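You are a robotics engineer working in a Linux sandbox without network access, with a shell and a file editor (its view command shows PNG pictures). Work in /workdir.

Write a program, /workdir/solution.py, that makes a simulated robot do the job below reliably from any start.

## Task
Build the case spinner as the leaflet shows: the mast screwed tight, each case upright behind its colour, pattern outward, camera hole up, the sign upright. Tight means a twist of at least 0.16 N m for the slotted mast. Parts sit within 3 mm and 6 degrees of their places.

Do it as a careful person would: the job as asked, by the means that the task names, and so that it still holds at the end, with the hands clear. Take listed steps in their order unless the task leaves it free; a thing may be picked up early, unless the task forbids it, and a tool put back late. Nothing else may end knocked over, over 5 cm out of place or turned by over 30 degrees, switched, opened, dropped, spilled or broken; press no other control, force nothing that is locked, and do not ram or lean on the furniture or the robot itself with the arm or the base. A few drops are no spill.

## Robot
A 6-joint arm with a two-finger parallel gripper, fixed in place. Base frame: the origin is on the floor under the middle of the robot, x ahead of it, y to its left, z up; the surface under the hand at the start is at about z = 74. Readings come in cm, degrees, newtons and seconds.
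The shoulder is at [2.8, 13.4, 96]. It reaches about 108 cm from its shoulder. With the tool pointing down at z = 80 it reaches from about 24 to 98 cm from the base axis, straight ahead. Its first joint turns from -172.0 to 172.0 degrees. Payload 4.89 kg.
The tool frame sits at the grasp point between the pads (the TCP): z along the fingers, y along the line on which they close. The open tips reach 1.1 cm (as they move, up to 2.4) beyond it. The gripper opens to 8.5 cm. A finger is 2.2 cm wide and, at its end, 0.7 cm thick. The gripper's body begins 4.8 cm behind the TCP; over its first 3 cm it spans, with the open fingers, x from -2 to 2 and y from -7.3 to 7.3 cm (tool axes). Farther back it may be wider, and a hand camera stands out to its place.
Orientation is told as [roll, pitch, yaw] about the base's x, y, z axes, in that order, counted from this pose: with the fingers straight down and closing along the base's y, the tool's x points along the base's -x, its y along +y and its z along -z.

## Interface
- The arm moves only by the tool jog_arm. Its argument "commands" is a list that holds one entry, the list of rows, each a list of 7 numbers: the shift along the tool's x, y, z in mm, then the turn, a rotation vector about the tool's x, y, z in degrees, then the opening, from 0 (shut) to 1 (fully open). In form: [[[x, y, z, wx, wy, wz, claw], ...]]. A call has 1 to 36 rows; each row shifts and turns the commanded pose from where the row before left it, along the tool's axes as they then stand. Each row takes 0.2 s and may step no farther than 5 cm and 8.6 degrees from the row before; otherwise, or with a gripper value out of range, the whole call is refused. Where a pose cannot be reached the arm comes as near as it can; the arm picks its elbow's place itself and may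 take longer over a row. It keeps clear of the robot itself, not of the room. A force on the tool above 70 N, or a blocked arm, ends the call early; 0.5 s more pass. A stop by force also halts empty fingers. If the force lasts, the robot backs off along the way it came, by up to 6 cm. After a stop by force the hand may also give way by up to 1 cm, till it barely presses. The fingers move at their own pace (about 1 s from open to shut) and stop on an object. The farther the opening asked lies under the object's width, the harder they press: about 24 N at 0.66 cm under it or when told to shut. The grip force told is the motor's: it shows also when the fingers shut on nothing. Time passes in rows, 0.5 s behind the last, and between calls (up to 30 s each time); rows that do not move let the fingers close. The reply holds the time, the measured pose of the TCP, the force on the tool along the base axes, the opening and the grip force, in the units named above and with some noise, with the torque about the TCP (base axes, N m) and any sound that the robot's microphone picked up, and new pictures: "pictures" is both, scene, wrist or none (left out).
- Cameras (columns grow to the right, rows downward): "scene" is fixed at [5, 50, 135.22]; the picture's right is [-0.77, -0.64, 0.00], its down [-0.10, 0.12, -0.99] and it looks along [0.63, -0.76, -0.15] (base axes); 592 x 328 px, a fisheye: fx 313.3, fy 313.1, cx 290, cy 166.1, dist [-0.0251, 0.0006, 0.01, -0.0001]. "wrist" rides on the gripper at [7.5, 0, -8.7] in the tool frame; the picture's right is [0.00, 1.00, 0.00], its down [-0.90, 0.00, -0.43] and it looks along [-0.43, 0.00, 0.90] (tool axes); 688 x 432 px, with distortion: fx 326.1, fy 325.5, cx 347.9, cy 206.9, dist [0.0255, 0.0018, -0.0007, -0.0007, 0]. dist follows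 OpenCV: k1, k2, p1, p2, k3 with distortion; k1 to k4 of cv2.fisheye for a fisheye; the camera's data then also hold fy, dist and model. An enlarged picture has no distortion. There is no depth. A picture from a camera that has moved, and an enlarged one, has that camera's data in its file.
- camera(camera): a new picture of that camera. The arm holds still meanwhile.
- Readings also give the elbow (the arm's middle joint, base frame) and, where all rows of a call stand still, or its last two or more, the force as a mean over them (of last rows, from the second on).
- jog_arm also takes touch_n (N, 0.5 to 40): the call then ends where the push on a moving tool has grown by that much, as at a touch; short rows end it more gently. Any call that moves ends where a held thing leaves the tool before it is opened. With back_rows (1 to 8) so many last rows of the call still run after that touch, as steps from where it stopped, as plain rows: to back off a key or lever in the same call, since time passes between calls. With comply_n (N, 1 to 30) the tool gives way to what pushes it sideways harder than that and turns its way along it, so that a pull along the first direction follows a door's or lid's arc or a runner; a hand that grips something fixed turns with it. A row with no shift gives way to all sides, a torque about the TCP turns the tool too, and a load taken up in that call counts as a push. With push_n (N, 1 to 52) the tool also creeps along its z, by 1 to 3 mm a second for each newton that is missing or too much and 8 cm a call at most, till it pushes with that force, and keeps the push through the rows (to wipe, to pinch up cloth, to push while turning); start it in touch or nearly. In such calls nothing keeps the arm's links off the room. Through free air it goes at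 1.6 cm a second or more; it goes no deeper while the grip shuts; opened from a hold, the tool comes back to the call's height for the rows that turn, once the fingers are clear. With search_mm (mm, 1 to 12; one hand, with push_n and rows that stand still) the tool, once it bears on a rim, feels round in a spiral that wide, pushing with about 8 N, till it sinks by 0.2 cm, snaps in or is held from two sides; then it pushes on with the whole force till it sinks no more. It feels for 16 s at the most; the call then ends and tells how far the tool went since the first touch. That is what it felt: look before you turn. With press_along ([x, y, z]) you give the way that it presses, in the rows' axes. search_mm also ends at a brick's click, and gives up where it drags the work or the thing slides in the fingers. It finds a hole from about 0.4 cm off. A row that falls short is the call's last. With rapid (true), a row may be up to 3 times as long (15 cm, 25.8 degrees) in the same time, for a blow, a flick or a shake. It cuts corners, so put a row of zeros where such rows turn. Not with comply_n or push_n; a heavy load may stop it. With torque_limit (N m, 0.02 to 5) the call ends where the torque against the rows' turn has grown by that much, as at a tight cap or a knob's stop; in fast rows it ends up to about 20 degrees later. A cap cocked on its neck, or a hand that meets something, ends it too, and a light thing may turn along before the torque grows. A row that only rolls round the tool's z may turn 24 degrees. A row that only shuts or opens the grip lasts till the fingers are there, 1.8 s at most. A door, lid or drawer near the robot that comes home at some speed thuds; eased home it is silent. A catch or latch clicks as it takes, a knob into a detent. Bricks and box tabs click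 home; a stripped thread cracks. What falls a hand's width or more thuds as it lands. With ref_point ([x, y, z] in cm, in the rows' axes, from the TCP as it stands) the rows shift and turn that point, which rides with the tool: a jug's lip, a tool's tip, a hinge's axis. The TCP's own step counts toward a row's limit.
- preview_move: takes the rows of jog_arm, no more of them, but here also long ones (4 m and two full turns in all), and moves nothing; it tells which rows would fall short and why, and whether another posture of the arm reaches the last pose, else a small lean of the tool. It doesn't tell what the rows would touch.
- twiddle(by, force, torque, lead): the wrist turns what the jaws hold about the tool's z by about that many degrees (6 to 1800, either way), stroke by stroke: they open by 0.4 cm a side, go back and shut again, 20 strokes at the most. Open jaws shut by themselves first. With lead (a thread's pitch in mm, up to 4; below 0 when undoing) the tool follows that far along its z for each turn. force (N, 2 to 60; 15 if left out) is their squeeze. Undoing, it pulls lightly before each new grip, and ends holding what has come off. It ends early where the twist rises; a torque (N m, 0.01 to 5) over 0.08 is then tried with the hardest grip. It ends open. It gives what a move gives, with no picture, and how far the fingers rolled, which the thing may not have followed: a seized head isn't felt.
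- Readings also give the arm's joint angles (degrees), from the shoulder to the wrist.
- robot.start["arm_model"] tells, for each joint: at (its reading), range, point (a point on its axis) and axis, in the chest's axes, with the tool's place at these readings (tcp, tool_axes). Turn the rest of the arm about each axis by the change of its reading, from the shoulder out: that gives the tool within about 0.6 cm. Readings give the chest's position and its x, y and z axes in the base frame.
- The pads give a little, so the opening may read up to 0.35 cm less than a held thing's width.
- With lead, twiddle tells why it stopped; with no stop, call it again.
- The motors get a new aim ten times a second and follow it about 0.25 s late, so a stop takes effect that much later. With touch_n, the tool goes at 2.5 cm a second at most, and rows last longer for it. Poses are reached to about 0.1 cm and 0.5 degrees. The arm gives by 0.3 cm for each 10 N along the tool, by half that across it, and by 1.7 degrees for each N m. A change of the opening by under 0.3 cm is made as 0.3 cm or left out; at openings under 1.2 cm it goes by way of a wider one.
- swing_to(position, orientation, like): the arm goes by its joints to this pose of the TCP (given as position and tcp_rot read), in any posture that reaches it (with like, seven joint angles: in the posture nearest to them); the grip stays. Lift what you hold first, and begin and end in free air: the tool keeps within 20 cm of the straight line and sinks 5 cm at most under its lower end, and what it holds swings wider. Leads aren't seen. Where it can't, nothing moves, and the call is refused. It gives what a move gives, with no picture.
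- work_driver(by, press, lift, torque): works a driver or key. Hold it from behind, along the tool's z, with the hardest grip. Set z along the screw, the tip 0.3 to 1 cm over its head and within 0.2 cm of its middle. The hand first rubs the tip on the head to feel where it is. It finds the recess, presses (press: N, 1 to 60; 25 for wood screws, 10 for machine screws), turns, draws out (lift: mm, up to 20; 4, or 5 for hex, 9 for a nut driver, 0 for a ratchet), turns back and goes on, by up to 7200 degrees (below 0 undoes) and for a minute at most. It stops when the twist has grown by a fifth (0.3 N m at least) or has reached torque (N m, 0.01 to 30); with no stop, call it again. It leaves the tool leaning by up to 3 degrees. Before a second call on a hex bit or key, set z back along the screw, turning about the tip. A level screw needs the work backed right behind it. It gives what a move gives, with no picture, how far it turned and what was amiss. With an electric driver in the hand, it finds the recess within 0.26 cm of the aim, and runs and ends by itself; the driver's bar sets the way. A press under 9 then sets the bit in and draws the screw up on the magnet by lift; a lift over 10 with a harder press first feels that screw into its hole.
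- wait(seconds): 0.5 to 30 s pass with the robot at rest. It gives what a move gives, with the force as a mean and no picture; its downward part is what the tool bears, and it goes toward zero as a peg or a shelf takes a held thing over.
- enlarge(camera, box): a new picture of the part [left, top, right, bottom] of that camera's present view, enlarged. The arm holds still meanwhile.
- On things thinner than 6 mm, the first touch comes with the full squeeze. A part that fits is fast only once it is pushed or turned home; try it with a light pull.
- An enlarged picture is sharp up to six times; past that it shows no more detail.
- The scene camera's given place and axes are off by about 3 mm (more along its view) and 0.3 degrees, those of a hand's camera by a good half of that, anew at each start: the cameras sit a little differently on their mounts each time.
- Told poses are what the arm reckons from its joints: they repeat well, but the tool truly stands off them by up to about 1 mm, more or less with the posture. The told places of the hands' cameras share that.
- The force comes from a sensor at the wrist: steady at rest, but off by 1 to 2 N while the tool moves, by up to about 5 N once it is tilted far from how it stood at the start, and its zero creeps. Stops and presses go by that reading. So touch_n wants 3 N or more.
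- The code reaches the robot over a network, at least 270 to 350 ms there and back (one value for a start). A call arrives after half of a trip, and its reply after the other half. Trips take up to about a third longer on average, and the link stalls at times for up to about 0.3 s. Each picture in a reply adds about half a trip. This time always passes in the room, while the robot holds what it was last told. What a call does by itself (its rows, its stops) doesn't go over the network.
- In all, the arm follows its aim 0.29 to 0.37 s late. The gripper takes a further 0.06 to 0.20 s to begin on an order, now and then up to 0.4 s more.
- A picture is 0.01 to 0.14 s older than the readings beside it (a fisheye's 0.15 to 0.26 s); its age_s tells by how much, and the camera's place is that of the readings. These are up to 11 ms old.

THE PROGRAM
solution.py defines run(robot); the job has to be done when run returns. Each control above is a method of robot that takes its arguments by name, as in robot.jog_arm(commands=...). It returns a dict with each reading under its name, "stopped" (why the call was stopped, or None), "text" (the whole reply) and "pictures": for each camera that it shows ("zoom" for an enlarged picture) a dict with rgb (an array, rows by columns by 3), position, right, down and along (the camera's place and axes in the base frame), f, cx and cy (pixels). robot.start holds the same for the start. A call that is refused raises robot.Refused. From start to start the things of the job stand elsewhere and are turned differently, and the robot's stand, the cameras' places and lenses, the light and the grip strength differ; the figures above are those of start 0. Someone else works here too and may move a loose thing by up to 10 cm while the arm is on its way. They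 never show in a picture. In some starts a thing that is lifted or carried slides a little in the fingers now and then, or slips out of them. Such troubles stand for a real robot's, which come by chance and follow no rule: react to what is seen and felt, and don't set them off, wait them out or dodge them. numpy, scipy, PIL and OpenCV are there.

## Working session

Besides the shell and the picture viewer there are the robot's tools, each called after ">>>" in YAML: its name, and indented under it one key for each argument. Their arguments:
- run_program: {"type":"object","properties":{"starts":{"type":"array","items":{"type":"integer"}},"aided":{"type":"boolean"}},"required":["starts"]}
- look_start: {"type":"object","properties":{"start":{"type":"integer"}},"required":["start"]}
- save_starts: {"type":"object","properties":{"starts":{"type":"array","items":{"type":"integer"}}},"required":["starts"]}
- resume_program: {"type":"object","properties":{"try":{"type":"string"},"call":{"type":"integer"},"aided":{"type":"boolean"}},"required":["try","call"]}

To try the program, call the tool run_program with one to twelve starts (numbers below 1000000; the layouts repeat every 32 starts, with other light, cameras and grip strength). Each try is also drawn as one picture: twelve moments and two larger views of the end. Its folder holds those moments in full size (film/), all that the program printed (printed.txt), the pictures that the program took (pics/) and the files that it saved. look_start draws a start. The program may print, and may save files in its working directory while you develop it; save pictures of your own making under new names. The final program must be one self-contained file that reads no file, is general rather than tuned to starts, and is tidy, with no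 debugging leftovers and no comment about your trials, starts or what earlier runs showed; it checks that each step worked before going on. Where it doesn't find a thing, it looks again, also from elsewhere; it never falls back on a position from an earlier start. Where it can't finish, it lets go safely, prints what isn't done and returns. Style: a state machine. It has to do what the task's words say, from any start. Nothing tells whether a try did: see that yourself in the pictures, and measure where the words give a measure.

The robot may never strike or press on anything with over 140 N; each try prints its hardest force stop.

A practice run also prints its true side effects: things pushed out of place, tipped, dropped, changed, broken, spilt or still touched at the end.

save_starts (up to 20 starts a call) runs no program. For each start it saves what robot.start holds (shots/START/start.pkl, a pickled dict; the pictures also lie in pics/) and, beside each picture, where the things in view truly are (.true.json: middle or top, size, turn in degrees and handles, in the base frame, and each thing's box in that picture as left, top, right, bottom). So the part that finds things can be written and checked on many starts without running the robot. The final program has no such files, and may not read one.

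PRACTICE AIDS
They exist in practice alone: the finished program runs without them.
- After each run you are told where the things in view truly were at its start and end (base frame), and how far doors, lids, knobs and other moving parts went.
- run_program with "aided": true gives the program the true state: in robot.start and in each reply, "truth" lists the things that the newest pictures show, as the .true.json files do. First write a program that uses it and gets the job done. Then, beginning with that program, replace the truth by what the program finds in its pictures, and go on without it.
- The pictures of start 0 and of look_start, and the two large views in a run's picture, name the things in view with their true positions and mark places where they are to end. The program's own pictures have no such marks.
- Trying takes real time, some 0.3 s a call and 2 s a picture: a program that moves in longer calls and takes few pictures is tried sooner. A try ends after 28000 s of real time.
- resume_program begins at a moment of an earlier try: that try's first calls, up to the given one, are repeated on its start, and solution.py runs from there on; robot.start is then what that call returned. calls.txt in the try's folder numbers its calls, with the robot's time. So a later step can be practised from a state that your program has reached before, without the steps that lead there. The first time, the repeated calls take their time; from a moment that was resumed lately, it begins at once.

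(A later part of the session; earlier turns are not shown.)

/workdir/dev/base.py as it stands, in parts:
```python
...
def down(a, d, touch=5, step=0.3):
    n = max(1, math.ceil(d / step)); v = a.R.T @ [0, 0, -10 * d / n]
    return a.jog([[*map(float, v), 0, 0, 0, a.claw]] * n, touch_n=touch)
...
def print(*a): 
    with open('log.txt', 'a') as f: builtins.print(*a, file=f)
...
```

```bash
mkdir -p /workdir/src; cd /workdir/src; cat > 10_geometry.py <<'E'
"""Builds the phone case spinner that the leaflet shows.

The hand camera finds every part by fitting a model of its outline. A planner
picks a grasp that is in reach and clear of the other things both where the
part is taken and where it goes. A state machine takes the leaflet's steps in
their order and checks each one by eye before it goes on.

Lengths are in cm, angles in degrees, poses are 4 x 4 matrices in the base frame.
"""
import itertools
import math

import cv2
import numpy as np
from scipy.spatial import ConvexHull
from scipy.spatial.transform import Rotation

UP = np.array([0.0, 0.0, 1.0])


class Trouble(Exception):
    """A step did not go as planned."""


# --------------------------------------------------------------------------
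# Geometry
# --------------------------------------------------------------------------

def pose(axes=None, origin=(0, 0, 0)):
    matrix = np.eye(4)
    if axes is not None:
        matrix[:3, :3] = axes
    matrix[:3, 3] = origin
    return matrix


def shift(x=0.0, y=0.0, z=0.0):
    return pose(None, (x, y, z))


def turn(x=0.0, y=0.0, z=0.0):
    """The turn by a rotation vector."""
    return pose(cv2.Rodrigues(np.radians([x, y, z]))[0])


def screw(six):
    """The pose of a shift followed by a rotation vector."""
    return shift(*six[:3]) @ turn(*six[3:])


def inverse(matrix):
    return pose(matrix[:3, :3].T, -matrix[:3, :3].T @ matrix[:3, 3])


def carry(matrix, points):
    return np.asarray(points, float) @ matrix[:3, :3].T + matrix[:3, 3]


def rotation_vector(axes):
    return Rotation.from_matrix(axes).as_rotvec(degrees=True)


def unit(vector):
    return vector / np.maximum(np.linalg.norm(vector, axis=-1, keepdims=True), 1e-9)


def angle_between(a, b):
    return math.degrees(math.acos(np.clip(unit(a) @ unit(b), -1, 1)))


def heading(vector):
    return math.degrees(math.atan2(vector[1], vector[0]))


def wrap(angle):
    return (angle + 180.0) % 360.0 - 180.0


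def gap(a, b):
    """The distance and the angle between two poses."""
    return (np.linalg.norm(a[:3, 3] - b[:3, 3]),
            np.linalg.norm(rotation_vector(a[:3, :3].T @ b[:3, :3])))


def ramp(value, low, high):
    return np.clip((value - low) / (high - low), 0.0, 1.0)


class Solid:
    """A convex piece of a thing; for clearances it counts as a box or an upright cylinder."""

    def __init__(self, points, paint=None, is_round=False, is_hard=True):
        points = np.asarray(points, float)
        hull = ConvexHull(points)
        self.points = points[hull.vertices]
        self.planes = np.unique(hull.equations.round(5), axis=0)
        self.centre = (points.max(0) + points.min(0)) / 2
        self.half = (points.max(0) - points.min(0)) / 2
        self.radius = np.linalg.norm(self.half)
        self.paint, self.is_round, self.is_hard = paint, is_round, is_hard

    def distance(self, points):
        beyond = np.abs(points - self.centre)
        if self.is_round:
            beyond = np.stack([np.hypot(beyond[..., 0], beyond[..., 1]), beyond[..., 2]], -1) - self.half[1:]
        else:
            beyond = beyond - self.half
        return np.linalg.norm(np.maximum(beyond, 0), axis=-1) + np.minimum(beyond.max(-1), 0)

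    def entry(self, eye, rays):
        """How far along each ray it enters the solid; infinite where it misses."""
        slope = rays @ self.planes[:, :3].T
        slope[np.abs(slope) < 1e-9] = 1e-9
        along = -(self.planes[:, :3] @ eye + self.planes[:, 3]) / slope
        first = np.where(slope < 0, along, -np.inf).max(1)
        last = np.where(slope > 0, along, np.inf).min(1)
        return np.where((first < last) & (last > 0), first, np.inf)

    def lattice(self, pitch):
        """Points that fill the solid."""
        lines = [np.linspace(-half, half, max(2, math.ceil(2 * half / pitch) + 1)) for half in self.half]
        points = np.array(list(itertools.product(*lines)))
        if self.is_round:
            flat = np.hypot(points[:, 0], points[:, 1])
            points[:, :2] *= np.minimum(1, self.half[0] / np.maximum(flat, 1e-6))[:, None]
        return points + self.centre


def box(x, y, z, paint=None, **options):
    return Solid(list(itertools.product(x, y, z)), paint, **options)


def lathe(profile, paint=None, sides=36, **options):
    """A round solid from (radius, height) pairs."""
    angles = np.linspace(0, 2 * math.pi, sides, endpoint=False)
    points = [(r * math.cos(a), r * math.sin(a), z) for r, z in profile for a in angles]
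    return Solid(points, paint, is_round=True, **options)
E
cat > 20_parts.py <<'E'


# --------------------------------------------------------------------------
# The parts. Each has its origin under its middle and z up as it is built in.
# --------------------------------------------------------------------------

TABLE_TOP = 74.0
MAT_THICKNESS = 0.8
COLOURS = ('blue', 'pink', 'orange', 'green')   # round the disc, counter-clockwise from its x axis
FOOT_TOP, SHOULDER, STUD_TOP = 1.2, 5.7, 7.1
RING_HEIGHT, DISC_PLATE, DISC_HEIGHT = 0.9, 0.5, 2.6
PEG_CIRCLE, PEG_HEIGHT = 5.8, 0.85
HOLDER_FLOOR, HOLDER_FRONT, HOLDER_HEIGHT = 0.9, 3.3, 6.0
CASE_HALF, CASE_HEIGHT = 4.25, 14.9
MAST_HEIGHT, MAST_HEAD, SLOT_DEPTH = 15.8, 2.8, 1.5
THREAD_PITCH, THREAD_LENGTH = 1.25, 0.5
SIGN_HEIGHT = 6.0


class Kind:
    """The shape of a sort of part, the turn about z that leaves it as it was, and the ways it can rest."""

    def __init__(self, name, solids, period=360, rests=None):
        self.name, self.solids, self.period = name, solids, period
        self.corners = np.vstack([solid.points for solid in solids])
        self.centre = (self.corners.max(0) + self.corners.min(0)) / 2
        self.radius = np.linalg.norm(self.corners - self.centre, axis=1).max()
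        self.body = np.unique(np.vstack([s.lattice(max(0.6, s.radius / 8)) for s in solids if s.is_hard]), axis=0)
        self.rests = {name: self.grounded(attitude) for name, attitude in (rests or {'upright': np.eye(4)}).items()}

    def grounded(self, attitude):
        """The pose with this attitude that has the middle over the origin and the lowest point at z = 0."""
        middle = carry(attitude, self.centre)
        return shift(-middle[0], -middle[1], -carry(attitude, self.corners)[:, 2].min()) @ attitude


def disc_solids():
    solids = [lathe([(9.5, 0), (9.5, DISC_PLATE - 0.02)], 'white', sides=72),
              lathe([(1.7, DISC_PLATE), (1.7, DISC_HEIGHT)], sides=16)]
    arc = np.linspace(-1, 1, 17) * math.acos(7.1 / 9.12)
    field = [(9.12 * math.cos(a), 9.12 * math.sin(a), z) for a in arc for z in (DISC_PLATE - 0.01, DISC_PLATE)]
    peg = box((-0.3, 0.3), (-0.3, 0.3), (DISC_PLATE, DISC_PLATE + PEG_HEIGHT)).points
    for side, colour in enumerate(COLOURS):
        solids.append(Solid(carry(turn(z=90 * side), field), colour, is_hard=False))
        solids += [Solid(carry(turn(z=90 * side) @ shift(PEG_CIRCLE, y), peg)) for y in (-3, 3)]
    return solids


def holder_solids():
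    """The tall wall is on the +y side."""
    wall = [(x, y, z) for x in (-4.64, 4.64)
            for y, z in ((0.94, 0), (0.94, HOLDER_HEIGHT), (0.78, HOLDER_HEIGHT), (0.62, HOLDER_HEIGHT - 0.3), (0.62, 0))]
    return [box((-4.64, 4.64), (-0.94, 0.94), (0, HOLDER_FRONT), 'purple'), Solid(wall, 'purple')]


def case_solids(colour):
    """The pattern faces -y and the hollow side +y; the side walls are cut away below the top corners."""
    arc = np.radians([0, 22.5, 45, 67.5, 90])

    def slab(layers, top_end, bottom_end):
        points = []
        for side, (y, inset) in itertools.product((-1, 1), layers):
            x = side * (CASE_HALF - 1.1 + (1.1 - inset) * np.cos(arc))
            rise = (1.1 - inset) * np.sin(arc)
            top = zip(x, CASE_HEIGHT - 1.1 + rise) if top_end is None else [(x[0], top_end[side > 0])]
            bottom = zip(x, 1.1 - rise) if bottom_end is None else [(x[0], bottom_end[side > 0])]
            points += [(a, y, z) for a, z in (*top, *bottom)]
        return Solid(points, colour)

    back = [(-0.58, 0.45), (-0.5, 0.2), (-0.35, 0.06), (-0.15, 0.0)]
    full = back + [(0.4, 0.0), (0.58, 0.08)]
    return [slab(back, None, None), slab(full, None, (12.4, 11.9)), slab(full, (10.4, 8.9), None)]


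def mast_solids():
    """The slot runs along x."""
    neck = MAST_HEIGHT - MAST_HEAD
    return [lathe([(1.6, neck), (1.6, MAST_HEIGHT)], 'black'), lathe([(0.8, 2.4), (0.8, neck)], 'metal', sides=24),
            lathe([(1.1, 0), (1.1, 1.8), (0.8, 2.4)], 'metal', sides=24)]


MAT = Kind('mat', [box((-15.5, 15.5), (-40, 40), (MAT_THICKNESS - 0.05, MAT_THICKNESS), 'mat')], 180)
MAT.rests = {'upright': np.eye(4)}
FOOT = Kind('foot', [lathe([(7.6, 0), (7.6, FOOT_TOP - 0.25), (7.52, FOOT_TOP - 0.08), (7.35, FOOT_TOP)], 'black', sides=72),
                     lathe([(0.8, FOOT_TOP), (0.8, SHOULDER - 0.15), (0.65, SHOULDER)], sides=16),
                     lathe([(0.4, SHOULDER), (0.4, STUD_TOP)], sides=12)], 0)
RING = Kind('ring', [lathe([(2.4, 0), (2.4, RING_HEIGHT)], 'yellow')], 0)
COLLAR = Kind('collar', [lathe([(1.5, 0), (1.5, RING_HEIGHT)], 'black')], 0)
DISC = Kind('disc', disc_solids())
MAST = Kind('mast', mast_solids(), 0, {'upright': np.eye(4), 'lying': turn(y=87.8)})
HOLDER = Kind('holder', holder_solids(), 360, {'upright': np.eye(4), 'on its back': turn(x=-90), 'on its front': turn(x=90),
                                               'on its left end': turn(y=-90), 'on its right end': turn(y=90)})
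CASES = {colour: Kind(colour + ' case', case_solids(colour), 360,
                      {'upright': np.eye(4), 'pattern up': turn(x=-90), 'pattern down': turn(x=90)}) for colour in COLOURS}
SIGN = Kind('sign', [box((-5.5, 5.5), (-0.2, 0.2), (0, SIGN_HEIGHT), 'white')], 180,
            {'upright': np.eye(4), 'lying': turn(x=90)})
CASE_RACK = Kind('rack', [box((-4, 4), y, (0, 2.4)) for y in ((-1.5, -0.7), (0.7, 1.5))])
SIGN_RACK = Kind('rack', [box((-4.1, 4.1), y, (0, 1.4)) for y in ((-1.0, -0.3), (0.3, 1.0))])


class Thing:
    """A thing in the room, at the pose where it was last seen."""

    def __init__(self, kind, where, is_built_in=False):
        self.kind, self.pose, self.is_built_in = kind, where, is_built_in

    @property
    def middle(self):
        return carry(self.pose, self.kind.centre)

    @property
    def rest(self):
        """The name of the way of resting that is nearest to its attitude."""
        if self.kind is MAST:
            return 'upright' if self.pose[2, 2] > 0.7 else 'lying'
        return max(self.kind.rests, key=lambda name: self.kind.rests[name][2, :3] @ self.pose[2, :3])
E
cat > 30_hand.py <<'E'


# --------------------------------------------------------------------------
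# The hand and the arm
# --------------------------------------------------------------------------

FULL_OPENING = 8.5
POINTING_DOWN = np.diag([-1.0, 1.0, -1.0])
WRIST_RANGE = 165.0


def tip_reach(width):
    """How far the finger tips stand beyond the TCP at an opening."""
    return math.sqrt(5.715 ** 2 - (width / 2 - 0.49) ** 2) - 3.2


def hand_links(width):
    """The links of both fingers as (one end, other end, radius, half width); the ends are (y, z) in the tool frame."""
    face, tip = width / 2, tip_reach(width)
    swing = math.asin(3.76 / 5.715) - math.asin((face - 0.49) / 5.715) - 0.12
    knuckle = (3.06 + 3.45 * math.cos(swing), -8.34 + 3.45 * math.sin(swing))
    inner, outer = (face + 0.78, tip - 4.49), (face + 2.57, tip - 5.0)
    links = [((face + 0.35, tip - 0.35), (face + 0.35, tip - 3.5), 0.35, 1.1),
             ((face + 0.9, tip - 1.0), (face + 0.9, tip - 4.0), 0.42, 0.85),
             (inner, outer, 0.6, 1.4), (outer, knuckle, 0.65, 1.35),
             (knuckle, (3.06, -8.34), 0.65, 0.7), (inner, (1.27, -7.7), 0.65, 1.85)]
    return [((side * a[0], a[1]), (side * b[0], b[1]), radius, half) for side in (-1, 1) for a, b, radius, half in links]


def hand_balls(width):
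    """Balls (x, y, z, radius) in the tool frame that fill the fingers, the hand's body, the camera and the wrist."""
    balls = []
    for a, b, radius, half in hand_links(width):
        spine = np.linspace(a, b, math.ceil(math.dist(a, b) / radius / 1.3) + 1)
        across = np.linspace(radius - half, half - radius, math.ceil(2 * (half - radius) / radius / 1.3) + 1)
        balls += [(x, y, z, radius) for y, z in spine for x in across]
    balls += [(0, y, -6.4, 1.6) for y in (-1.2, 0, 1.2)] + [(0, y, -8.4, 1.7) for y in (-2.6, -0.9, 0.9, 2.6)]
    balls += [(2.6 * math.cos(a), 2.6 * math.sin(a), -11.4, 1.25) for a in np.arange(12) * math.pi / 6]
    balls += [(0, 0, z, 3.9) for z in (-14, -16, -18, -21)] + [(0, 0, -25, 5.5)]
    balls += [(8.3, 0, -10, 2.0), (6, 0, -11.4, 0.8), (4.6, 0, -12, 0.8)]
    balls += [(-4.4, y, z, 1.3) for y in (-0.6, 0.6) for z in (-9.4, -11.2)]
    return np.array(balls)


def tool_pose(position, yaw, lean=(0.0, 0.0)):
    """The tool at a yaw, then leant from straight down by a level rotation vector."""
    return shift(*position) @ turn(*lean) @ turn(z=yaw) @ pose(POINTING_DOWN)


class Kinematics:
    """The arm's joints for poses of the tool, in the posture with the elbow up and the wrist down."""

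    def __init__(self, start):
        model = start['arm_model']
        points = np.array(model['point']) + start['chest position']
        tcp = np.array(model['tcp']) + start['chest position']
        across = np.array(model['axis'][1])
        shoulder, elbow, wrist = (p - across * ((p - points[0]) @ across) for p in points[[1, 3, 4]])
        bend, roll = np.array(model['axis'][5]), np.array(model['axis'][6])
        self.origin = shoulder
        self.upper, self.fore = math.dist(shoulder, elbow), math.dist(elbow, wrist)
        self.link = abs((points[6] - points[4]) @ bend)
        self.hand = abs((tcp - points[5]) @ roll)
        self.offset = (tcp - roll * self.hand - shoulder) @ across

    def solve(self, tools):
        """For each pose: its reserve of reach, the last joint's angle, and three points on the arm."""
        x_axis, z_axis = tools[:, :3, 0], tools[:, :3, 2]
        centre = tools[:, :3, 3] - self.hand * z_axis - self.origin
        flat = np.maximum(np.hypot(centre[:, 0], centre[:, 1]), self.offset + 1e-6)
        first = np.arctan2(centre[:, 1], centre[:, 0]) - np.arcsin(self.offset / flat)
        out = np.stack([np.cos(first), np.sin(first), 0 * first], -1)
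        across = np.cross(UP, out)
        sideways = (z_axis * across).sum(1)
        link = np.cross(unit(z_axis - across * sideways[:, None]), across)
        wrist = centre - self.offset * across - self.link * link
        span = np.linalg.norm(wrist, axis=1)
        last = np.degrees(np.arctan2(-(x_axis * np.cross(z_axis, link)).sum(1), -(x_axis * link).sum(1)))
        reserve = np.minimum.reduce([self.upper + self.fore - 0.7 - span, span - 22.0, flat - 24.0,
                                     40 * (0.94 - np.abs(sideways)), 20 * ((link * out).sum(1) - 0.1),
                                     WRIST_RANGE - np.abs(last)])
        joints = np.stack([wrist + 4.0 * across, wrist + self.offset * across, wrist - 6.0 * unit(wrist)], 1)
        return reserve, last, joints + self.origin

    def reserve(self, tool):
        return self.solve(tool[None])[0][0]

    def attitude(self, tool):
        """The tool's lean, and its yaw unwrapped so that the last joint stays in its range."""
        z_axis = tool[:3, 2]
        lean = unit(np.cross(-UP, z_axis)) * angle_between(-UP, z_axis)
        yaw = heading(-(turn(*-lean) @ tool)[:3, 0])
        expected = heading(tool[:3, 3] - self.hand * z_axis - self.origin) - 12 - self.solve(tool[None])[1][0]
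        return np.array([lean[0], lean[1], expected + wrap(yaw - expected)])

    def between(self, a, b, stride, swing):
        """Poses on the straight way from a to b, without a, at most a stride and a swing apart."""
        first, last = self.attitude(a), self.attitude(b)
        change = np.linalg.norm(last - first)
        count = max(1, math.ceil(math.dist(a[:3, 3], b[:3, 3]) / stride), math.ceil(change / swing))
        poses = []
        for share in np.arange(1, count + 1) / count:
            attitude = first + share * (last - first)
            poses.append(tool_pose(a[:3, 3] + share * (b[:3, 3] - a[:3, 3]), attitude[2], attitude[:2]))
        return poses


class Arm:
    """Moves the tool to poses in the base frame, and keeps the last readings."""

    def __init__(self, robot):
        self.robot = robot
        self.reading = robot.start
        self.kinematics = Kinematics(robot.start)
        self.aim = self.tool
        self.opening = FULL_OPENING

    @property
    def tool(self):
        axes = Rotation.from_euler('xyz', self.reading['tcp_rot'], degrees=True).as_matrix()
        return pose(axes @ POINTING_DOWN, self.reading['position'])

    @property
    def width(self):
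        return self.reading['width']

    @property
    def force(self):
        return np.array(self.reading['wrist_force'])

    def call(self, control, **arguments):
        """Runs a control that moves the tool by itself."""
        self.reading = getattr(self.robot, control)(**arguments)
        self.aim = self.tool
        return self.reading

    def run(self, poses, **options):
        """Goes through poses that lie a row apart; tells why it was stopped, if it was."""
        for first in range(0, len(poses), 36):
            batch, rows, begin = poses[first:first + 36], [], self.aim
            for before, after in zip([begin] + batch, batch):
                step = inverse(before) @ after
                rows.append([*map(float, 10 * step[:3, 3]), *map(float, rotation_vector(step[:3, :3])),
                             min(1.0, self.opening / FULL_OPENING)])
            self.reading = self.robot.jog_arm(commands=[rows], pictures='none', **options)
            self.aim, text = batch[-1], self.reading['text']
            if "row's line" in text:
                way = unit(self.aim[:3, 3] - begin[:3, 3])
                self.aim = shift(*way * ((self.tool - self.aim)[:3, 3] @ way)) @ self.aim
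            distance, angle = gap(self.aim, self.tool)
            is_free = np.linalg.norm(self.force) < 5
            if 'the measured one' in text or distance > 1.5 or (is_free and (distance > 0.35 or angle > 1.2)):
                self.aim = self.tool
            if self.reading['stopped'] or 'stopped in row' in text or 'out of reach' in text:
                return self.reading['stopped'] or text
        return None

    def move(self, *waypoints, stride=4.0, swing=8.0, **options):
        poses, last = [], self.aim
        for waypoint in waypoints:
            poses += self.kinematics.between(last, waypoint, stride, swing)
            last = waypoint
        return self.run(poses, **options)

    def feel(self, goal, force, stride=0.4):
        """Goes straight to a pose, but no farther than a touch; tells whether it touched."""
        return self.move(goal, stride=stride, touch_n=force) is not None

    def set_opening(self, width):
        self.opening = width
        return self.run([self.aim])
E
cd ..; cat > tmp/k.py <<'E'
import glob,pickle
src=''.join(open(f).read() for f in sorted(glob.glob('src/[123]*.py'))); exec(src)
np.set_printoptions(precision=2,suppress=True,linewidth=200)
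for s in (0,7,26):
    d=pickle.load(open(f'shots/{s}/start.pkl','rb')); k=Kinematics(d); print(vars(k))
    T=pose(Rotation.from_euler('xyz', d['tcp_rot'], degrees=True).as_matrix()@POINTING_DOWN,d['position'])
    print(k.solve(T[None]), d['joint angles'], k.attitude(T), d['arm_model']['point'][4])
print([ (x,round(k.reserve(tool_pose((x,0,80),0)),1)) for x in (20,24,30,96,98)])
print(len(hand_balls(1.5)), hand_links(1.56)[3], hand_links(8.5)[3], [ (K.name,len(K.body)) for K in (FOOT,RING,DISC,MAST,HOLDER,CASES['blue'],SIGN)])
E
python3 tmp/k.py
```

```text
{'origin': array([ 5.99,  0.01, 96.  ]), 'upper': 42.50021718035429, 'fore': 39.20115294355887, 'link': np.float64(9.996507), 'hand': np.float64(24.210442999999984), 'offset': np.float64(13.405957906703254)}
(array([18.]), array([13.6]), array([[[ 40.68,  12.52, 135.34],
        [ 38.47,  21.66, 135.34],
        [ 37.65,   7.67, 130.95]]])) [13.6, -3.3, 0.0, 97.8, 94.7, 90.1, 13.6] [-0.1 -0.1 -0. ] [41.44, 9.31, 39.33]
{'origin': array([ 6.01,  0.01, 95.98]), 'upper': 42.50446448320568, 'fore': 39.20145277759455, 'link': np.float64(10.002265), 'hand': np.float64(24.200612999999993), 'offset': np.float64(13.39319513515793)}
(array([18.]), array([-63.11]), array([[[ 29.23, -36.78, 125.38],
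        [ 37.6 , -32.51, 125.38],
        [ 23.41, -34.17, 122.01]]])) [-63.0, 8.4, 0.0, 100.5, 109.0, 90.1, -63.1] [-0.1 -0.   0.1] [26.29, -38.25, 29.38]
{'origin': array([ 6.  , -0.  , 95.98]), 'upper': 42.5046048562556, 'fore': 39.200883914105354, 'link': np.float64(10.008863999999999), 'hand': np.float64(24.20536600000001), 'offset': np.float64(13.404023073006552)}
(array([18.]), array([46.04]), array([[[ 34.67,  35.49, 123.58],
        [ 27.9 ,  42.02, 123.58],
        [ 33.99,  29.02, 120.47]]])) [46.0, 12.0, 0.0, 98.9, 110.7, 89.9, 46.0] [-0.1  0.2  0. ] [37.06, 33.17, 27.59]
[(20, np.float64(-11.8)), (24, np.float64(-13.5)), (30, np.float64(-9.1)), (96, np.float64(1.6)), (98, np.float64(-0.4))]
315 ((-3.3499999999999996, -2.492362572832784), (-6.00609459631983, -6.5447210162386735), 0.65, 1.35) ((-6.82, -3.89609189224491), (-6.485189793695839, -8.753007115146772), 0.65, 1.35) [('foot', 518), ('ring', 240), ('disc', 679), ('mast', 691), ('holder', 746), ('blue case', 1058), ('sign', 288)]
```

```bash
cd /workdir && ls && wc -l src/* dev/* && cat src/10_geometry.py
```

```text
dev
pics
runs
shots
solution.py
src
start0
tmp
  137 src/10_geometry.py
  116 src/20_parts.py
  171 src/30_hand.py
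   83 dev/base.py
   20 dev/e1.py
  527 total
"""Builds the phone case spinner that the leaflet shows.

The hand camera finds every part by fitting a model of its outline. A planner
picks a grasp that is in reach and clear of the other things both where the
part is taken and where it goes. A state machine takes the leaflet's steps in
their order and checks each one by eye before it goes on.

Lengths are in cm, angles in degrees, poses are 4 x 4 matrices in the base frame.
"""
import itertools
import math

import cv2
import numpy as np
from scipy.spatial import ConvexHull
from scipy.spatial.transform import Rotation

UP = np.array([0.0, 0.0, 1.0])


class Trouble(Exception):
    """A step did not go as planned."""


# --------------------------------------------------------------------------
# Geometry
# --------------------------------------------------------------------------

def pose(axes=None, origin=(0, 0, 0)):
    matrix = np.eye(4)
    if axes is not None:
        matrix[:3, :3] = axes
    matrix[:3, 3] = origin
    return matrix


def shift(x=0.0, y=0.0, z=0.0):
    return pose(None, (x, y, z))


def turn(x=0.0, y=0.0, z=0.0):
    """The turn by a rotation vector."""
    return pose(cv2.Rodrigues(np.radians([x, y, z]))[0])


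def screw(six):
    """The pose of a shift followed by a rotation vector."""
    return shift(*six[:3]) @ turn(*six[3:])


def inverse(matrix):
    return pose(matrix[:3, :3].T, -matrix[:3, :3].T @ matrix[:3, 3])


def carry(matrix, points):
    return np.asarray(points, float) @ matrix[:3, :3].T + matrix[:3, 3]


def rotation_vector(axes):
    return Rotation.from_matrix(axes).as_rotvec(degrees=True)


def unit(vector):
    return vector / np.maximum(np.linalg.norm(vector, axis=-1, keepdims=True), 1e-9)


def angle_between(a, b):
    return math.degrees(math.acos(np.clip(unit(a) @ unit(b), -1, 1)))


def heading(vector):
    return math.degrees(math.atan2(vector[1], vector[0]))


def wrap(angle):
    return (angle + 180.0) % 360.0 - 180.0


def gap(a, b):
    """The distance and the angle between two poses."""
    return (np.linalg.norm(a[:3, 3] - b[:3, 3]),
            np.linalg.norm(rotation_vector(a[:3, :3].T @ b[:3, :3])))


def ramp(value, low, high):
    return np.clip((value - low) / (high - low), 0.0, 1.0)


class Solid:
    """A convex piece of a thing; for clearances it counts as a box or an upright cylinder."""

    def __init__(self, points, paint=None, is_round=False, is_hard=True):
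        points = np.asarray(points, float)
        hull = ConvexHull(points)
        self.points = points[hull.vertices]
        self.planes = np.unique(hull.equations.round(5), axis=0)
        self.centre = (points.max(0) + points.min(0)) / 2
        self.half = (points.max(0) - points.min(0)) / 2
        self.radius = np.linalg.norm(self.half)
        self.paint, self.is_round, self.is_hard = paint, is_round, is_hard

    def distance(self, points):
        beyond = np.abs(points - self.centre)
        if self.is_round:
            beyond = np.stack([np.hypot(beyond[..., 0], beyond[..., 1]), beyond[..., 2]], -1) - self.half[1:]
        else:
            beyond = beyond - self.half
        return np.linalg.norm(np.maximum(beyond, 0), axis=-1) + np.minimum(beyond.max(-1), 0)

    def entry(self, eye, rays):
        """How far along each ray it enters the solid; infinite where it misses."""
        slope = rays @ self.planes[:, :3].T
        slope[np.abs(slope) < 1e-9] = 1e-9
        along = -(self.planes[:, :3] @ eye + self.planes[:, 3]) / slope
        first = np.where(slope < 0, along, -np.inf).max(1)
        last = np.where(slope > 0, along, np.inf).min(1)
        return np.where((first < last) & (last > 0), first, np.inf)

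    def lattice(self, pitch):
        """Points that fill the solid."""
        lines = [np.linspace(-half, half, max(2, math.ceil(2 * half / pitch) + 1)) for half in self.half]
        points = np.array(list(itertools.product(*lines)))
        if self.is_round:
            flat = np.hypot(points[:, 0], points[:, 1])
            points[:, :2] *= np.minimum(1, self.half[0] / np.maximum(flat, 1e-6))[:, None]
        return points + self.centre


def box(x, y, z, paint=None, **options):
    return Solid(list(itertools.product(x, y, z)), paint, **options)


def lathe(profile, paint=None, sides=36, **options):
    """A round solid from (radius, height) pairs."""
    angles = np.linspace(0, 2 * math.pi, sides, endpoint=False)
    points = [(r * math.cos(a), r * math.sin(a), z) for r, z in profile for a in angles]
    return Solid(points, paint, is_round=True, **options)
```

```bash
cd /workdir && cat src/20_parts.py src/30_hand.py
```

```text
# --------------------------------------------------------------------------
# The parts. Each has its origin under its middle and z up as it is built in.
# --------------------------------------------------------------------------

TABLE_TOP = 74.0
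MAT_THICKNESS = 0.8
COLOURS = ('blue', 'pink', 'orange', 'green')   # round the disc, counter-clockwise from its x axis
FOOT_TOP, SHOULDER, STUD_TOP = 1.2, 5.7, 7.1
RING_HEIGHT, DISC_PLATE, DISC_HEIGHT = 0.9, 0.5, 2.6
PEG_CIRCLE, PEG_HEIGHT = 5.8, 0.85
HOLDER_FLOOR, HOLDER_FRONT, HOLDER_HEIGHT = 0.9, 3.3, 6.0
CASE_HALF, CASE_HEIGHT = 4.25, 14.9
MAST_HEIGHT, MAST_HEAD, SLOT_DEPTH = 15.8, 2.8, 1.5
THREAD_PITCH, THREAD_LENGTH = 1.25, 0.5
SIGN_HEIGHT = 6.0


class Kind:
    """The shape of a sort of part, the turn about z that leaves it as it was, and the ways it can rest."""

    def __init__(self, name, solids, period=360, rests=None):
        self.name, self.solids, self.period = name, solids, period
        self.corners = np.vstack([solid.points for solid in solids])
        self.centre = (self.corners.max(0) + self.corners.min(0)) / 2
        self.radius = np.linalg.norm(self.corners - self.centre, axis=1).max()
        self.body = np.unique(np.vstack([s.lattice(max(0.6, s.radius / 8)) for s in solids if s.is_hard]), axis=0)
        self.rests = {name: self.grounded(attitude) for name, attitude in (rests or {'upright': np.eye(4)}).items()}

    def grounded(self, attitude):
        """The pose with this attitude that has the middle over the origin and the lowest point at z = 0."""
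        middle = carry(attitude, self.centre)
        return shift(-middle[0], -middle[1], -carry(attitude, self.corners)[:, 2].min()) @ attitude


def disc_solids():
    solids = [lathe([(9.5, 0), (9.5, DISC_PLATE - 0.02)], 'white', sides=72),
              lathe([(1.7, DISC_PLATE), (1.7, DISC_HEIGHT)], sides=16)]
    arc = np.linspace(-1, 1, 17) * math.acos(7.1 / 9.12)
    field = [(9.12 * math.cos(a), 9.12 * math.sin(a), z) for a in arc for z in (DISC_PLATE - 0.01, DISC_PLATE)]
    peg = box((-0.3, 0.3), (-0.3, 0.3), (DISC_PLATE, DISC_PLATE + PEG_HEIGHT)).points
    for side, colour in enumerate(COLOURS):
        solids.append(Solid(carry(turn(z=90 * side), field), colour, is_hard=False))
        solids += [Solid(carry(turn(z=90 * side) @ shift(PEG_CIRCLE, y), peg)) for y in (-3, 3)]
    return solids


def holder_solids():
    """The tall wall is on the +y side."""
    wall = [(x, y, z) for x in (-4.64, 4.64)
            for y, z in ((0.94, 0), (0.94, HOLDER_HEIGHT), (0.78, HOLDER_HEIGHT), (0.62, HOLDER_HEIGHT - 0.3), (0.62, 0))]
    return [box((-4.64, 4.64), (-0.94, 0.94), (0, HOLDER_FRONT), 'purple'), Solid(wall, 'purple')]


def case_solids(colour):
    """The pattern faces -y and the hollow side +y; the side walls are cut away below the top corners."""
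    arc = np.radians([0, 22.5, 45, 67.5, 90])

    def slab(layers, top_end, bottom_end):
        points = []
        for side, (y, inset) in itertools.product((-1, 1), layers):
            x = side * (CASE_HALF - 1.1 + (1.1 - inset) * np.cos(arc))
            rise = (1.1 - inset) * np.sin(arc)
            top = zip(x, CASE_HEIGHT - 1.1 + rise) if top_end is None else [(x[0], top_end[side > 0])]
            bottom = zip(x, 1.1 - rise) if bottom_end is None else [(x[0], bottom_end[side > 0])]
            points += [(a, y, z) for a, z in (*top, *bottom)]
        return Solid(points, colour)

    back = [(-0.58, 0.45), (-0.5, 0.2), (-0.35, 0.06), (-0.15, 0.0)]
    full = back + [(0.4, 0.0), (0.58, 0.08)]
    return [slab(back, None, None), slab(full, None, (12.4, 11.9)), slab(full, (10.4, 8.9), None)]


def mast_solids():
    """The slot runs along x."""
    neck = MAST_HEIGHT - MAST_HEAD
    return [lathe([(1.6, neck), (1.6, MAST_HEIGHT)], 'black'), lathe([(0.8, 2.4), (0.8, neck)], 'metal', sides=24),
            lathe([(1.1, 0), (1.1, 1.8), (0.8, 2.4)], 'metal', sides=24)]


MAT = Kind('mat', [box((-15.5, 15.5), (-40, 40), (MAT_THICKNESS - 0.05, MAT_THICKNESS), 'mat')], 180)
MAT.rests = {'upright': np.eye(4)}
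FOOT = Kind('foot', [lathe([(7.6, 0), (7.6, FOOT_TOP - 0.25), (7.52, FOOT_TOP - 0.08), (7.35, FOOT_TOP)], 'black', sides=72),
                     lathe([(0.8, FOOT_TOP), (0.8, SHOULDER - 0.15), (0.65, SHOULDER)], sides=16),
                     lathe([(0.4, SHOULDER), (0.4, STUD_TOP)], sides=12)], 0)
RING = Kind('ring', [lathe([(2.4, 0), (2.4, RING_HEIGHT)], 'yellow')], 0)
COLLAR = Kind('collar', [lathe([(1.5, 0), (1.5, RING_HEIGHT)], 'black')], 0)
DISC = Kind('disc', disc_solids())
MAST = Kind('mast', mast_solids(), 0, {'upright': np.eye(4), 'lying': turn(y=87.8)})
HOLDER = Kind('holder', holder_solids(), 360, {'upright': np.eye(4), 'on its back': turn(x=-90), 'on its front': turn(x=90),
                                               'on its left end': turn(y=-90), 'on its right end': turn(y=90)})
CASES = {colour: Kind(colour + ' case', case_solids(colour), 360,
                      {'upright': np.eye(4), 'pattern up': turn(x=-90), 'pattern down': turn(x=90)}) for colour in COLOURS}
SIGN = Kind('sign', [box((-5.5, 5.5), (-0.2, 0.2), (0, SIGN_HEIGHT), 'white')], 180,
            {'upright': np.eye(4), 'lying': turn(x=90)})
CASE_RACK = Kind('rack', [box((-4, 4), y, (0, 2.4)) for y in ((-1.5, -0.7), (0.7, 1.5))])
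SIGN_RACK = Kind('rack', [box((-4.1, 4.1), y, (0, 1.4)) for y in ((-1.0, -0.3), (0.3, 1.0))])


class Thing:
    """A thing in the room, at the pose where it was last seen."""

    def __init__(self, kind, where, is_built_in=False):
        self.kind, self.pose, self.is_built_in = kind, where, is_built_in

    @property
    def middle(self):
        return carry(self.pose, self.kind.centre)

    @property
    def rest(self):
        """The name of the way of resting that is nearest to its attitude."""
        if self.kind is MAST:
            return 'upright' if self.pose[2, 2] > 0.7 else 'lying'
        return max(self.kind.rests, key=lambda name: self.kind.rests[name][2, :3] @ self.pose[2, :3])


# --------------------------------------------------------------------------
# The hand and the arm
# --------------------------------------------------------------------------

FULL_OPENING = 8.5
POINTING_DOWN = np.diag([-1.0, 1.0, -1.0])
WRIST_RANGE = 165.0


def tip_reach(width):
    """How far the finger tips stand beyond the TCP at an opening."""
    return math.sqrt(5.715 ** 2 - (width / 2 - 0.49) ** 2) - 3.2


def hand_links(width):
    """The links of both fingers as (one end, other end, radius, half width); the ends are (y, z) in the tool frame."""
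    face, tip = width / 2, tip_reach(width)
    swing = math.asin(3.76 / 5.715) - math.asin((face - 0.49) / 5.715) - 0.12
    knuckle = (3.06 + 3.45 * math.cos(swing), -8.34 + 3.45 * math.sin(swing))
    inner, outer = (face + 0.78, tip - 4.49), (face + 2.57, tip - 5.0)
    links = [((face + 0.35, tip - 0.35), (face + 0.35, tip - 3.5), 0.35, 1.1),
             ((face + 0.9, tip - 1.0), (face + 0.9, tip - 4.0), 0.42, 0.85),
             (inner, outer, 0.6, 1.4), (outer, knuckle, 0.65, 1.35),
             (knuckle, (3.06, -8.34), 0.65, 0.7), (inner, (1.27, -7.7), 0.65, 1.85)]
    return [((side * a[0], a[1]), (side * b[0], b[1]), radius, half) for side in (-1, 1) for a, b, radius, half in links]


def hand_balls(width):
    """Balls (x, y, z, radius) in the tool frame that fill the fingers, the hand's body, the camera and the wrist."""
    balls = []
    for a, b, radius, half in hand_links(width):
        spine = np.linspace(a, b, math.ceil(math.dist(a, b) / radius / 1.3) + 1)
        across = np.linspace(radius - half, half - radius, math.ceil(2 * (half - radius) / radius / 1.3) + 1)
        balls += [(x, y, z, radius) for y, z in spine for x in across]
    balls += [(0, y, -6.4, 1.6) for y in (-1.2, 0, 1.2)] + [(0, y, -8.4, 1.7) for y in (-2.6, -0.9, 0.9, 2.6)]
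    balls += [(2.6 * math.cos(a), 2.6 * math.sin(a), -11.4, 1.25) for a in np.arange(12) * math.pi / 6]
    balls += [(0, 0, z, 3.9) for z in (-14, -16, -18, -21)] + [(0, 0, -25, 5.5)]
    balls += [(8.3, 0, -10, 2.0), (6, 0, -11.4, 0.8), (4.6, 0, -12, 0.8)]
    balls += [(-4.4, y, z, 1.3) for y in (-0.6, 0.6) for z in (-9.4, -11.2)]
    return np.array(balls)


def tool_pose(position, yaw, lean=(0.0, 0.0)):
    """The tool at a yaw, then leant from straight down by a level rotation vector."""
    return shift(*position) @ turn(*lean) @ turn(z=yaw) @ pose(POINTING_DOWN)


class Kinematics:
    """The arm's joints for poses of the tool, in the posture with the elbow up and the wrist down."""

    def __init__(self, start):
        model = start['arm_model']
        points = np.array(model['point']) + start['chest position']
        tcp = np.array(model['tcp']) + start['chest position']
        across = np.array(model['axis'][1])
        shoulder, elbow, wrist = (p - across * ((p - points[0]) @ across) for p in points[[1, 3, 4]])
        bend, roll = np.array(model['axis'][5]), np.array(model['axis'][6])
        self.origin = shoulder
        self.upper, self.fore = math.dist(shoulder, elbow), math.dist(elbow, wrist)
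        self.link = abs((points[6] - points[4]) @ bend)
        self.hand = abs((tcp - points[5]) @ roll)
        self.offset = (tcp - roll * self.hand - shoulder) @ across

    def solve(self, tools):
        """For each pose: its reserve of reach, the last joint's angle, and three points on the arm."""
        x_axis, z_axis = tools[:, :3, 0], tools[:, :3, 2]
        centre = tools[:, :3, 3] - self.hand * z_axis - self.origin
        flat = np.maximum(np.hypot(centre[:, 0], centre[:, 1]), self.offset + 1e-6)
        first = np.arctan2(centre[:, 1], centre[:, 0]) - np.arcsin(self.offset / flat)
        out = np.stack([np.cos(first), np.sin(first), 0 * first], -1)
        across = np.cross(UP, out)
        sideways = (z_axis * across).sum(1)
        link = np.cross(unit(z_axis - across * sideways[:, None]), across)
        wrist = centre - self.offset * across - self.link * link
        span = np.linalg.norm(wrist, axis=1)
        last = np.degrees(np.arctan2(-(x_axis * np.cross(z_axis, link)).sum(1), -(x_axis * link).sum(1)))
        reserve = np.minimum.reduce([self.upper + self.fore - 0.7 - span, span - 22.0, flat - 24.0,
                                     40 * (0.94 - np.abs(sideways)), 20 * ((link * out).sum(1) - 0.1),
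                                     WRIST_RANGE - np.abs(last)])
        joints = np.stack([wrist + 4.0 * across, wrist + self.offset * across, wrist - 6.0 * unit(wrist)], 1)
        return reserve, last, joints + self.origin

    def reserve(self, tool):
        return self.solve(tool[None])[0][0]

    def attitude(self, tool):
        """The tool's lean, and its yaw unwrapped so that the last joint stays in its range."""
        z_axis = tool[:3, 2]
        lean = unit(np.cross(-UP, z_axis)) * angle_between(-UP, z_axis)
        yaw = heading(-(turn(*-lean) @ tool)[:3, 0])
        expected = heading(tool[:3, 3] - self.hand * z_axis - self.origin) - 12 - self.solve(tool[None])[1][0]
        return np.array([lean[0], lean[1], expected + wrap(yaw - expected)])

    def between(self, a, b, stride, swing):
        """Poses on the straight way from a to b, without a, at most a stride and a swing apart."""
        first, last = self.attitude(a), self.attitude(b)
        change = np.linalg.norm(last - first)
        count = max(1, math.ceil(math.dist(a[:3, 3], b[:3, 3]) / stride), math.ceil(change / swing))
        poses = []
        for share in np.arange(1, count + 1) / count:
            attitude = first + share * (last - first)
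            poses.append(tool_pose(a[:3, 3] + share * (b[:3, 3] - a[:3, 3]), attitude[2], attitude[:2]))
        return poses


class Arm:
    """Moves the tool to poses in the base frame, and keeps the last readings."""

    def __init__(self, robot):
        self.robot = robot
        self.reading = robot.start
        self.kinematics = Kinematics(robot.start)
        self.aim = self.tool
        self.opening = FULL_OPENING

    @property
    def tool(self):
        axes = Rotation.from_euler('xyz', self.reading['tcp_rot'], degrees=True).as_matrix()
        return pose(axes @ POINTING_DOWN, self.reading['position'])

    @property
    def width(self):
        return self.reading['width']

    @property
    def force(self):
        return np.array(self.reading['wrist_force'])

    def call(self, control, **arguments):
        """Runs a control that moves the tool by itself."""
        self.reading = getattr(self.robot, control)(**arguments)
        self.aim = self.tool
        return self.reading

    def run(self, poses, **options):
        """Goes through poses that lie a row apart; tells why it was stopped, if it was."""
        for first in range(0, len(poses), 36):
            batch, rows, begin = poses[first:first + 36], [], self.aim
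            for before, after in zip([begin] + batch, batch):
                step = inverse(before) @ after
                rows.append([*map(float, 10 * step[:3, 3]), *map(float, rotation_vector(step[:3, :3])),
                             min(1.0, self.opening / FULL_OPENING)])
            self.reading = self.robot.jog_arm(commands=[rows], pictures='none', **options)
            self.aim, text = batch[-1], self.reading['text']
            if "row's line" in text:
                way = unit(self.aim[:3, 3] - begin[:3, 3])
                self.aim = shift(*way * ((self.tool - self.aim)[:3, 3] @ way)) @ self.aim
            distance, angle = gap(self.aim, self.tool)
            is_free = np.linalg.norm(self.force) < 5
            if 'the measured one' in text or distance > 1.5 or (is_free and (distance > 0.35 or angle > 1.2)):
                self.aim = self.tool
            if self.reading['stopped'] or 'stopped in row' in text or 'out of reach' in text:
                return self.reading['stopped'] or text
        return None

    def move(self, *waypoints, stride=4.0, swing=8.0, **options):
        poses, last = [], self.aim
        for waypoint in waypoints:
            poses += self.kinematics.between(last, waypoint, stride, swing)
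            last = waypoint
        return self.run(poses, **options)

    def feel(self, goal, force, stride=0.4):
        """Goes straight to a pose, but no farther than a touch; tells whether it touched."""
        return self.move(goal, stride=stride, touch_n=force) is not None

    def set_opening(self, width):
        self.opening = width
        return self.run([self.aim])
```

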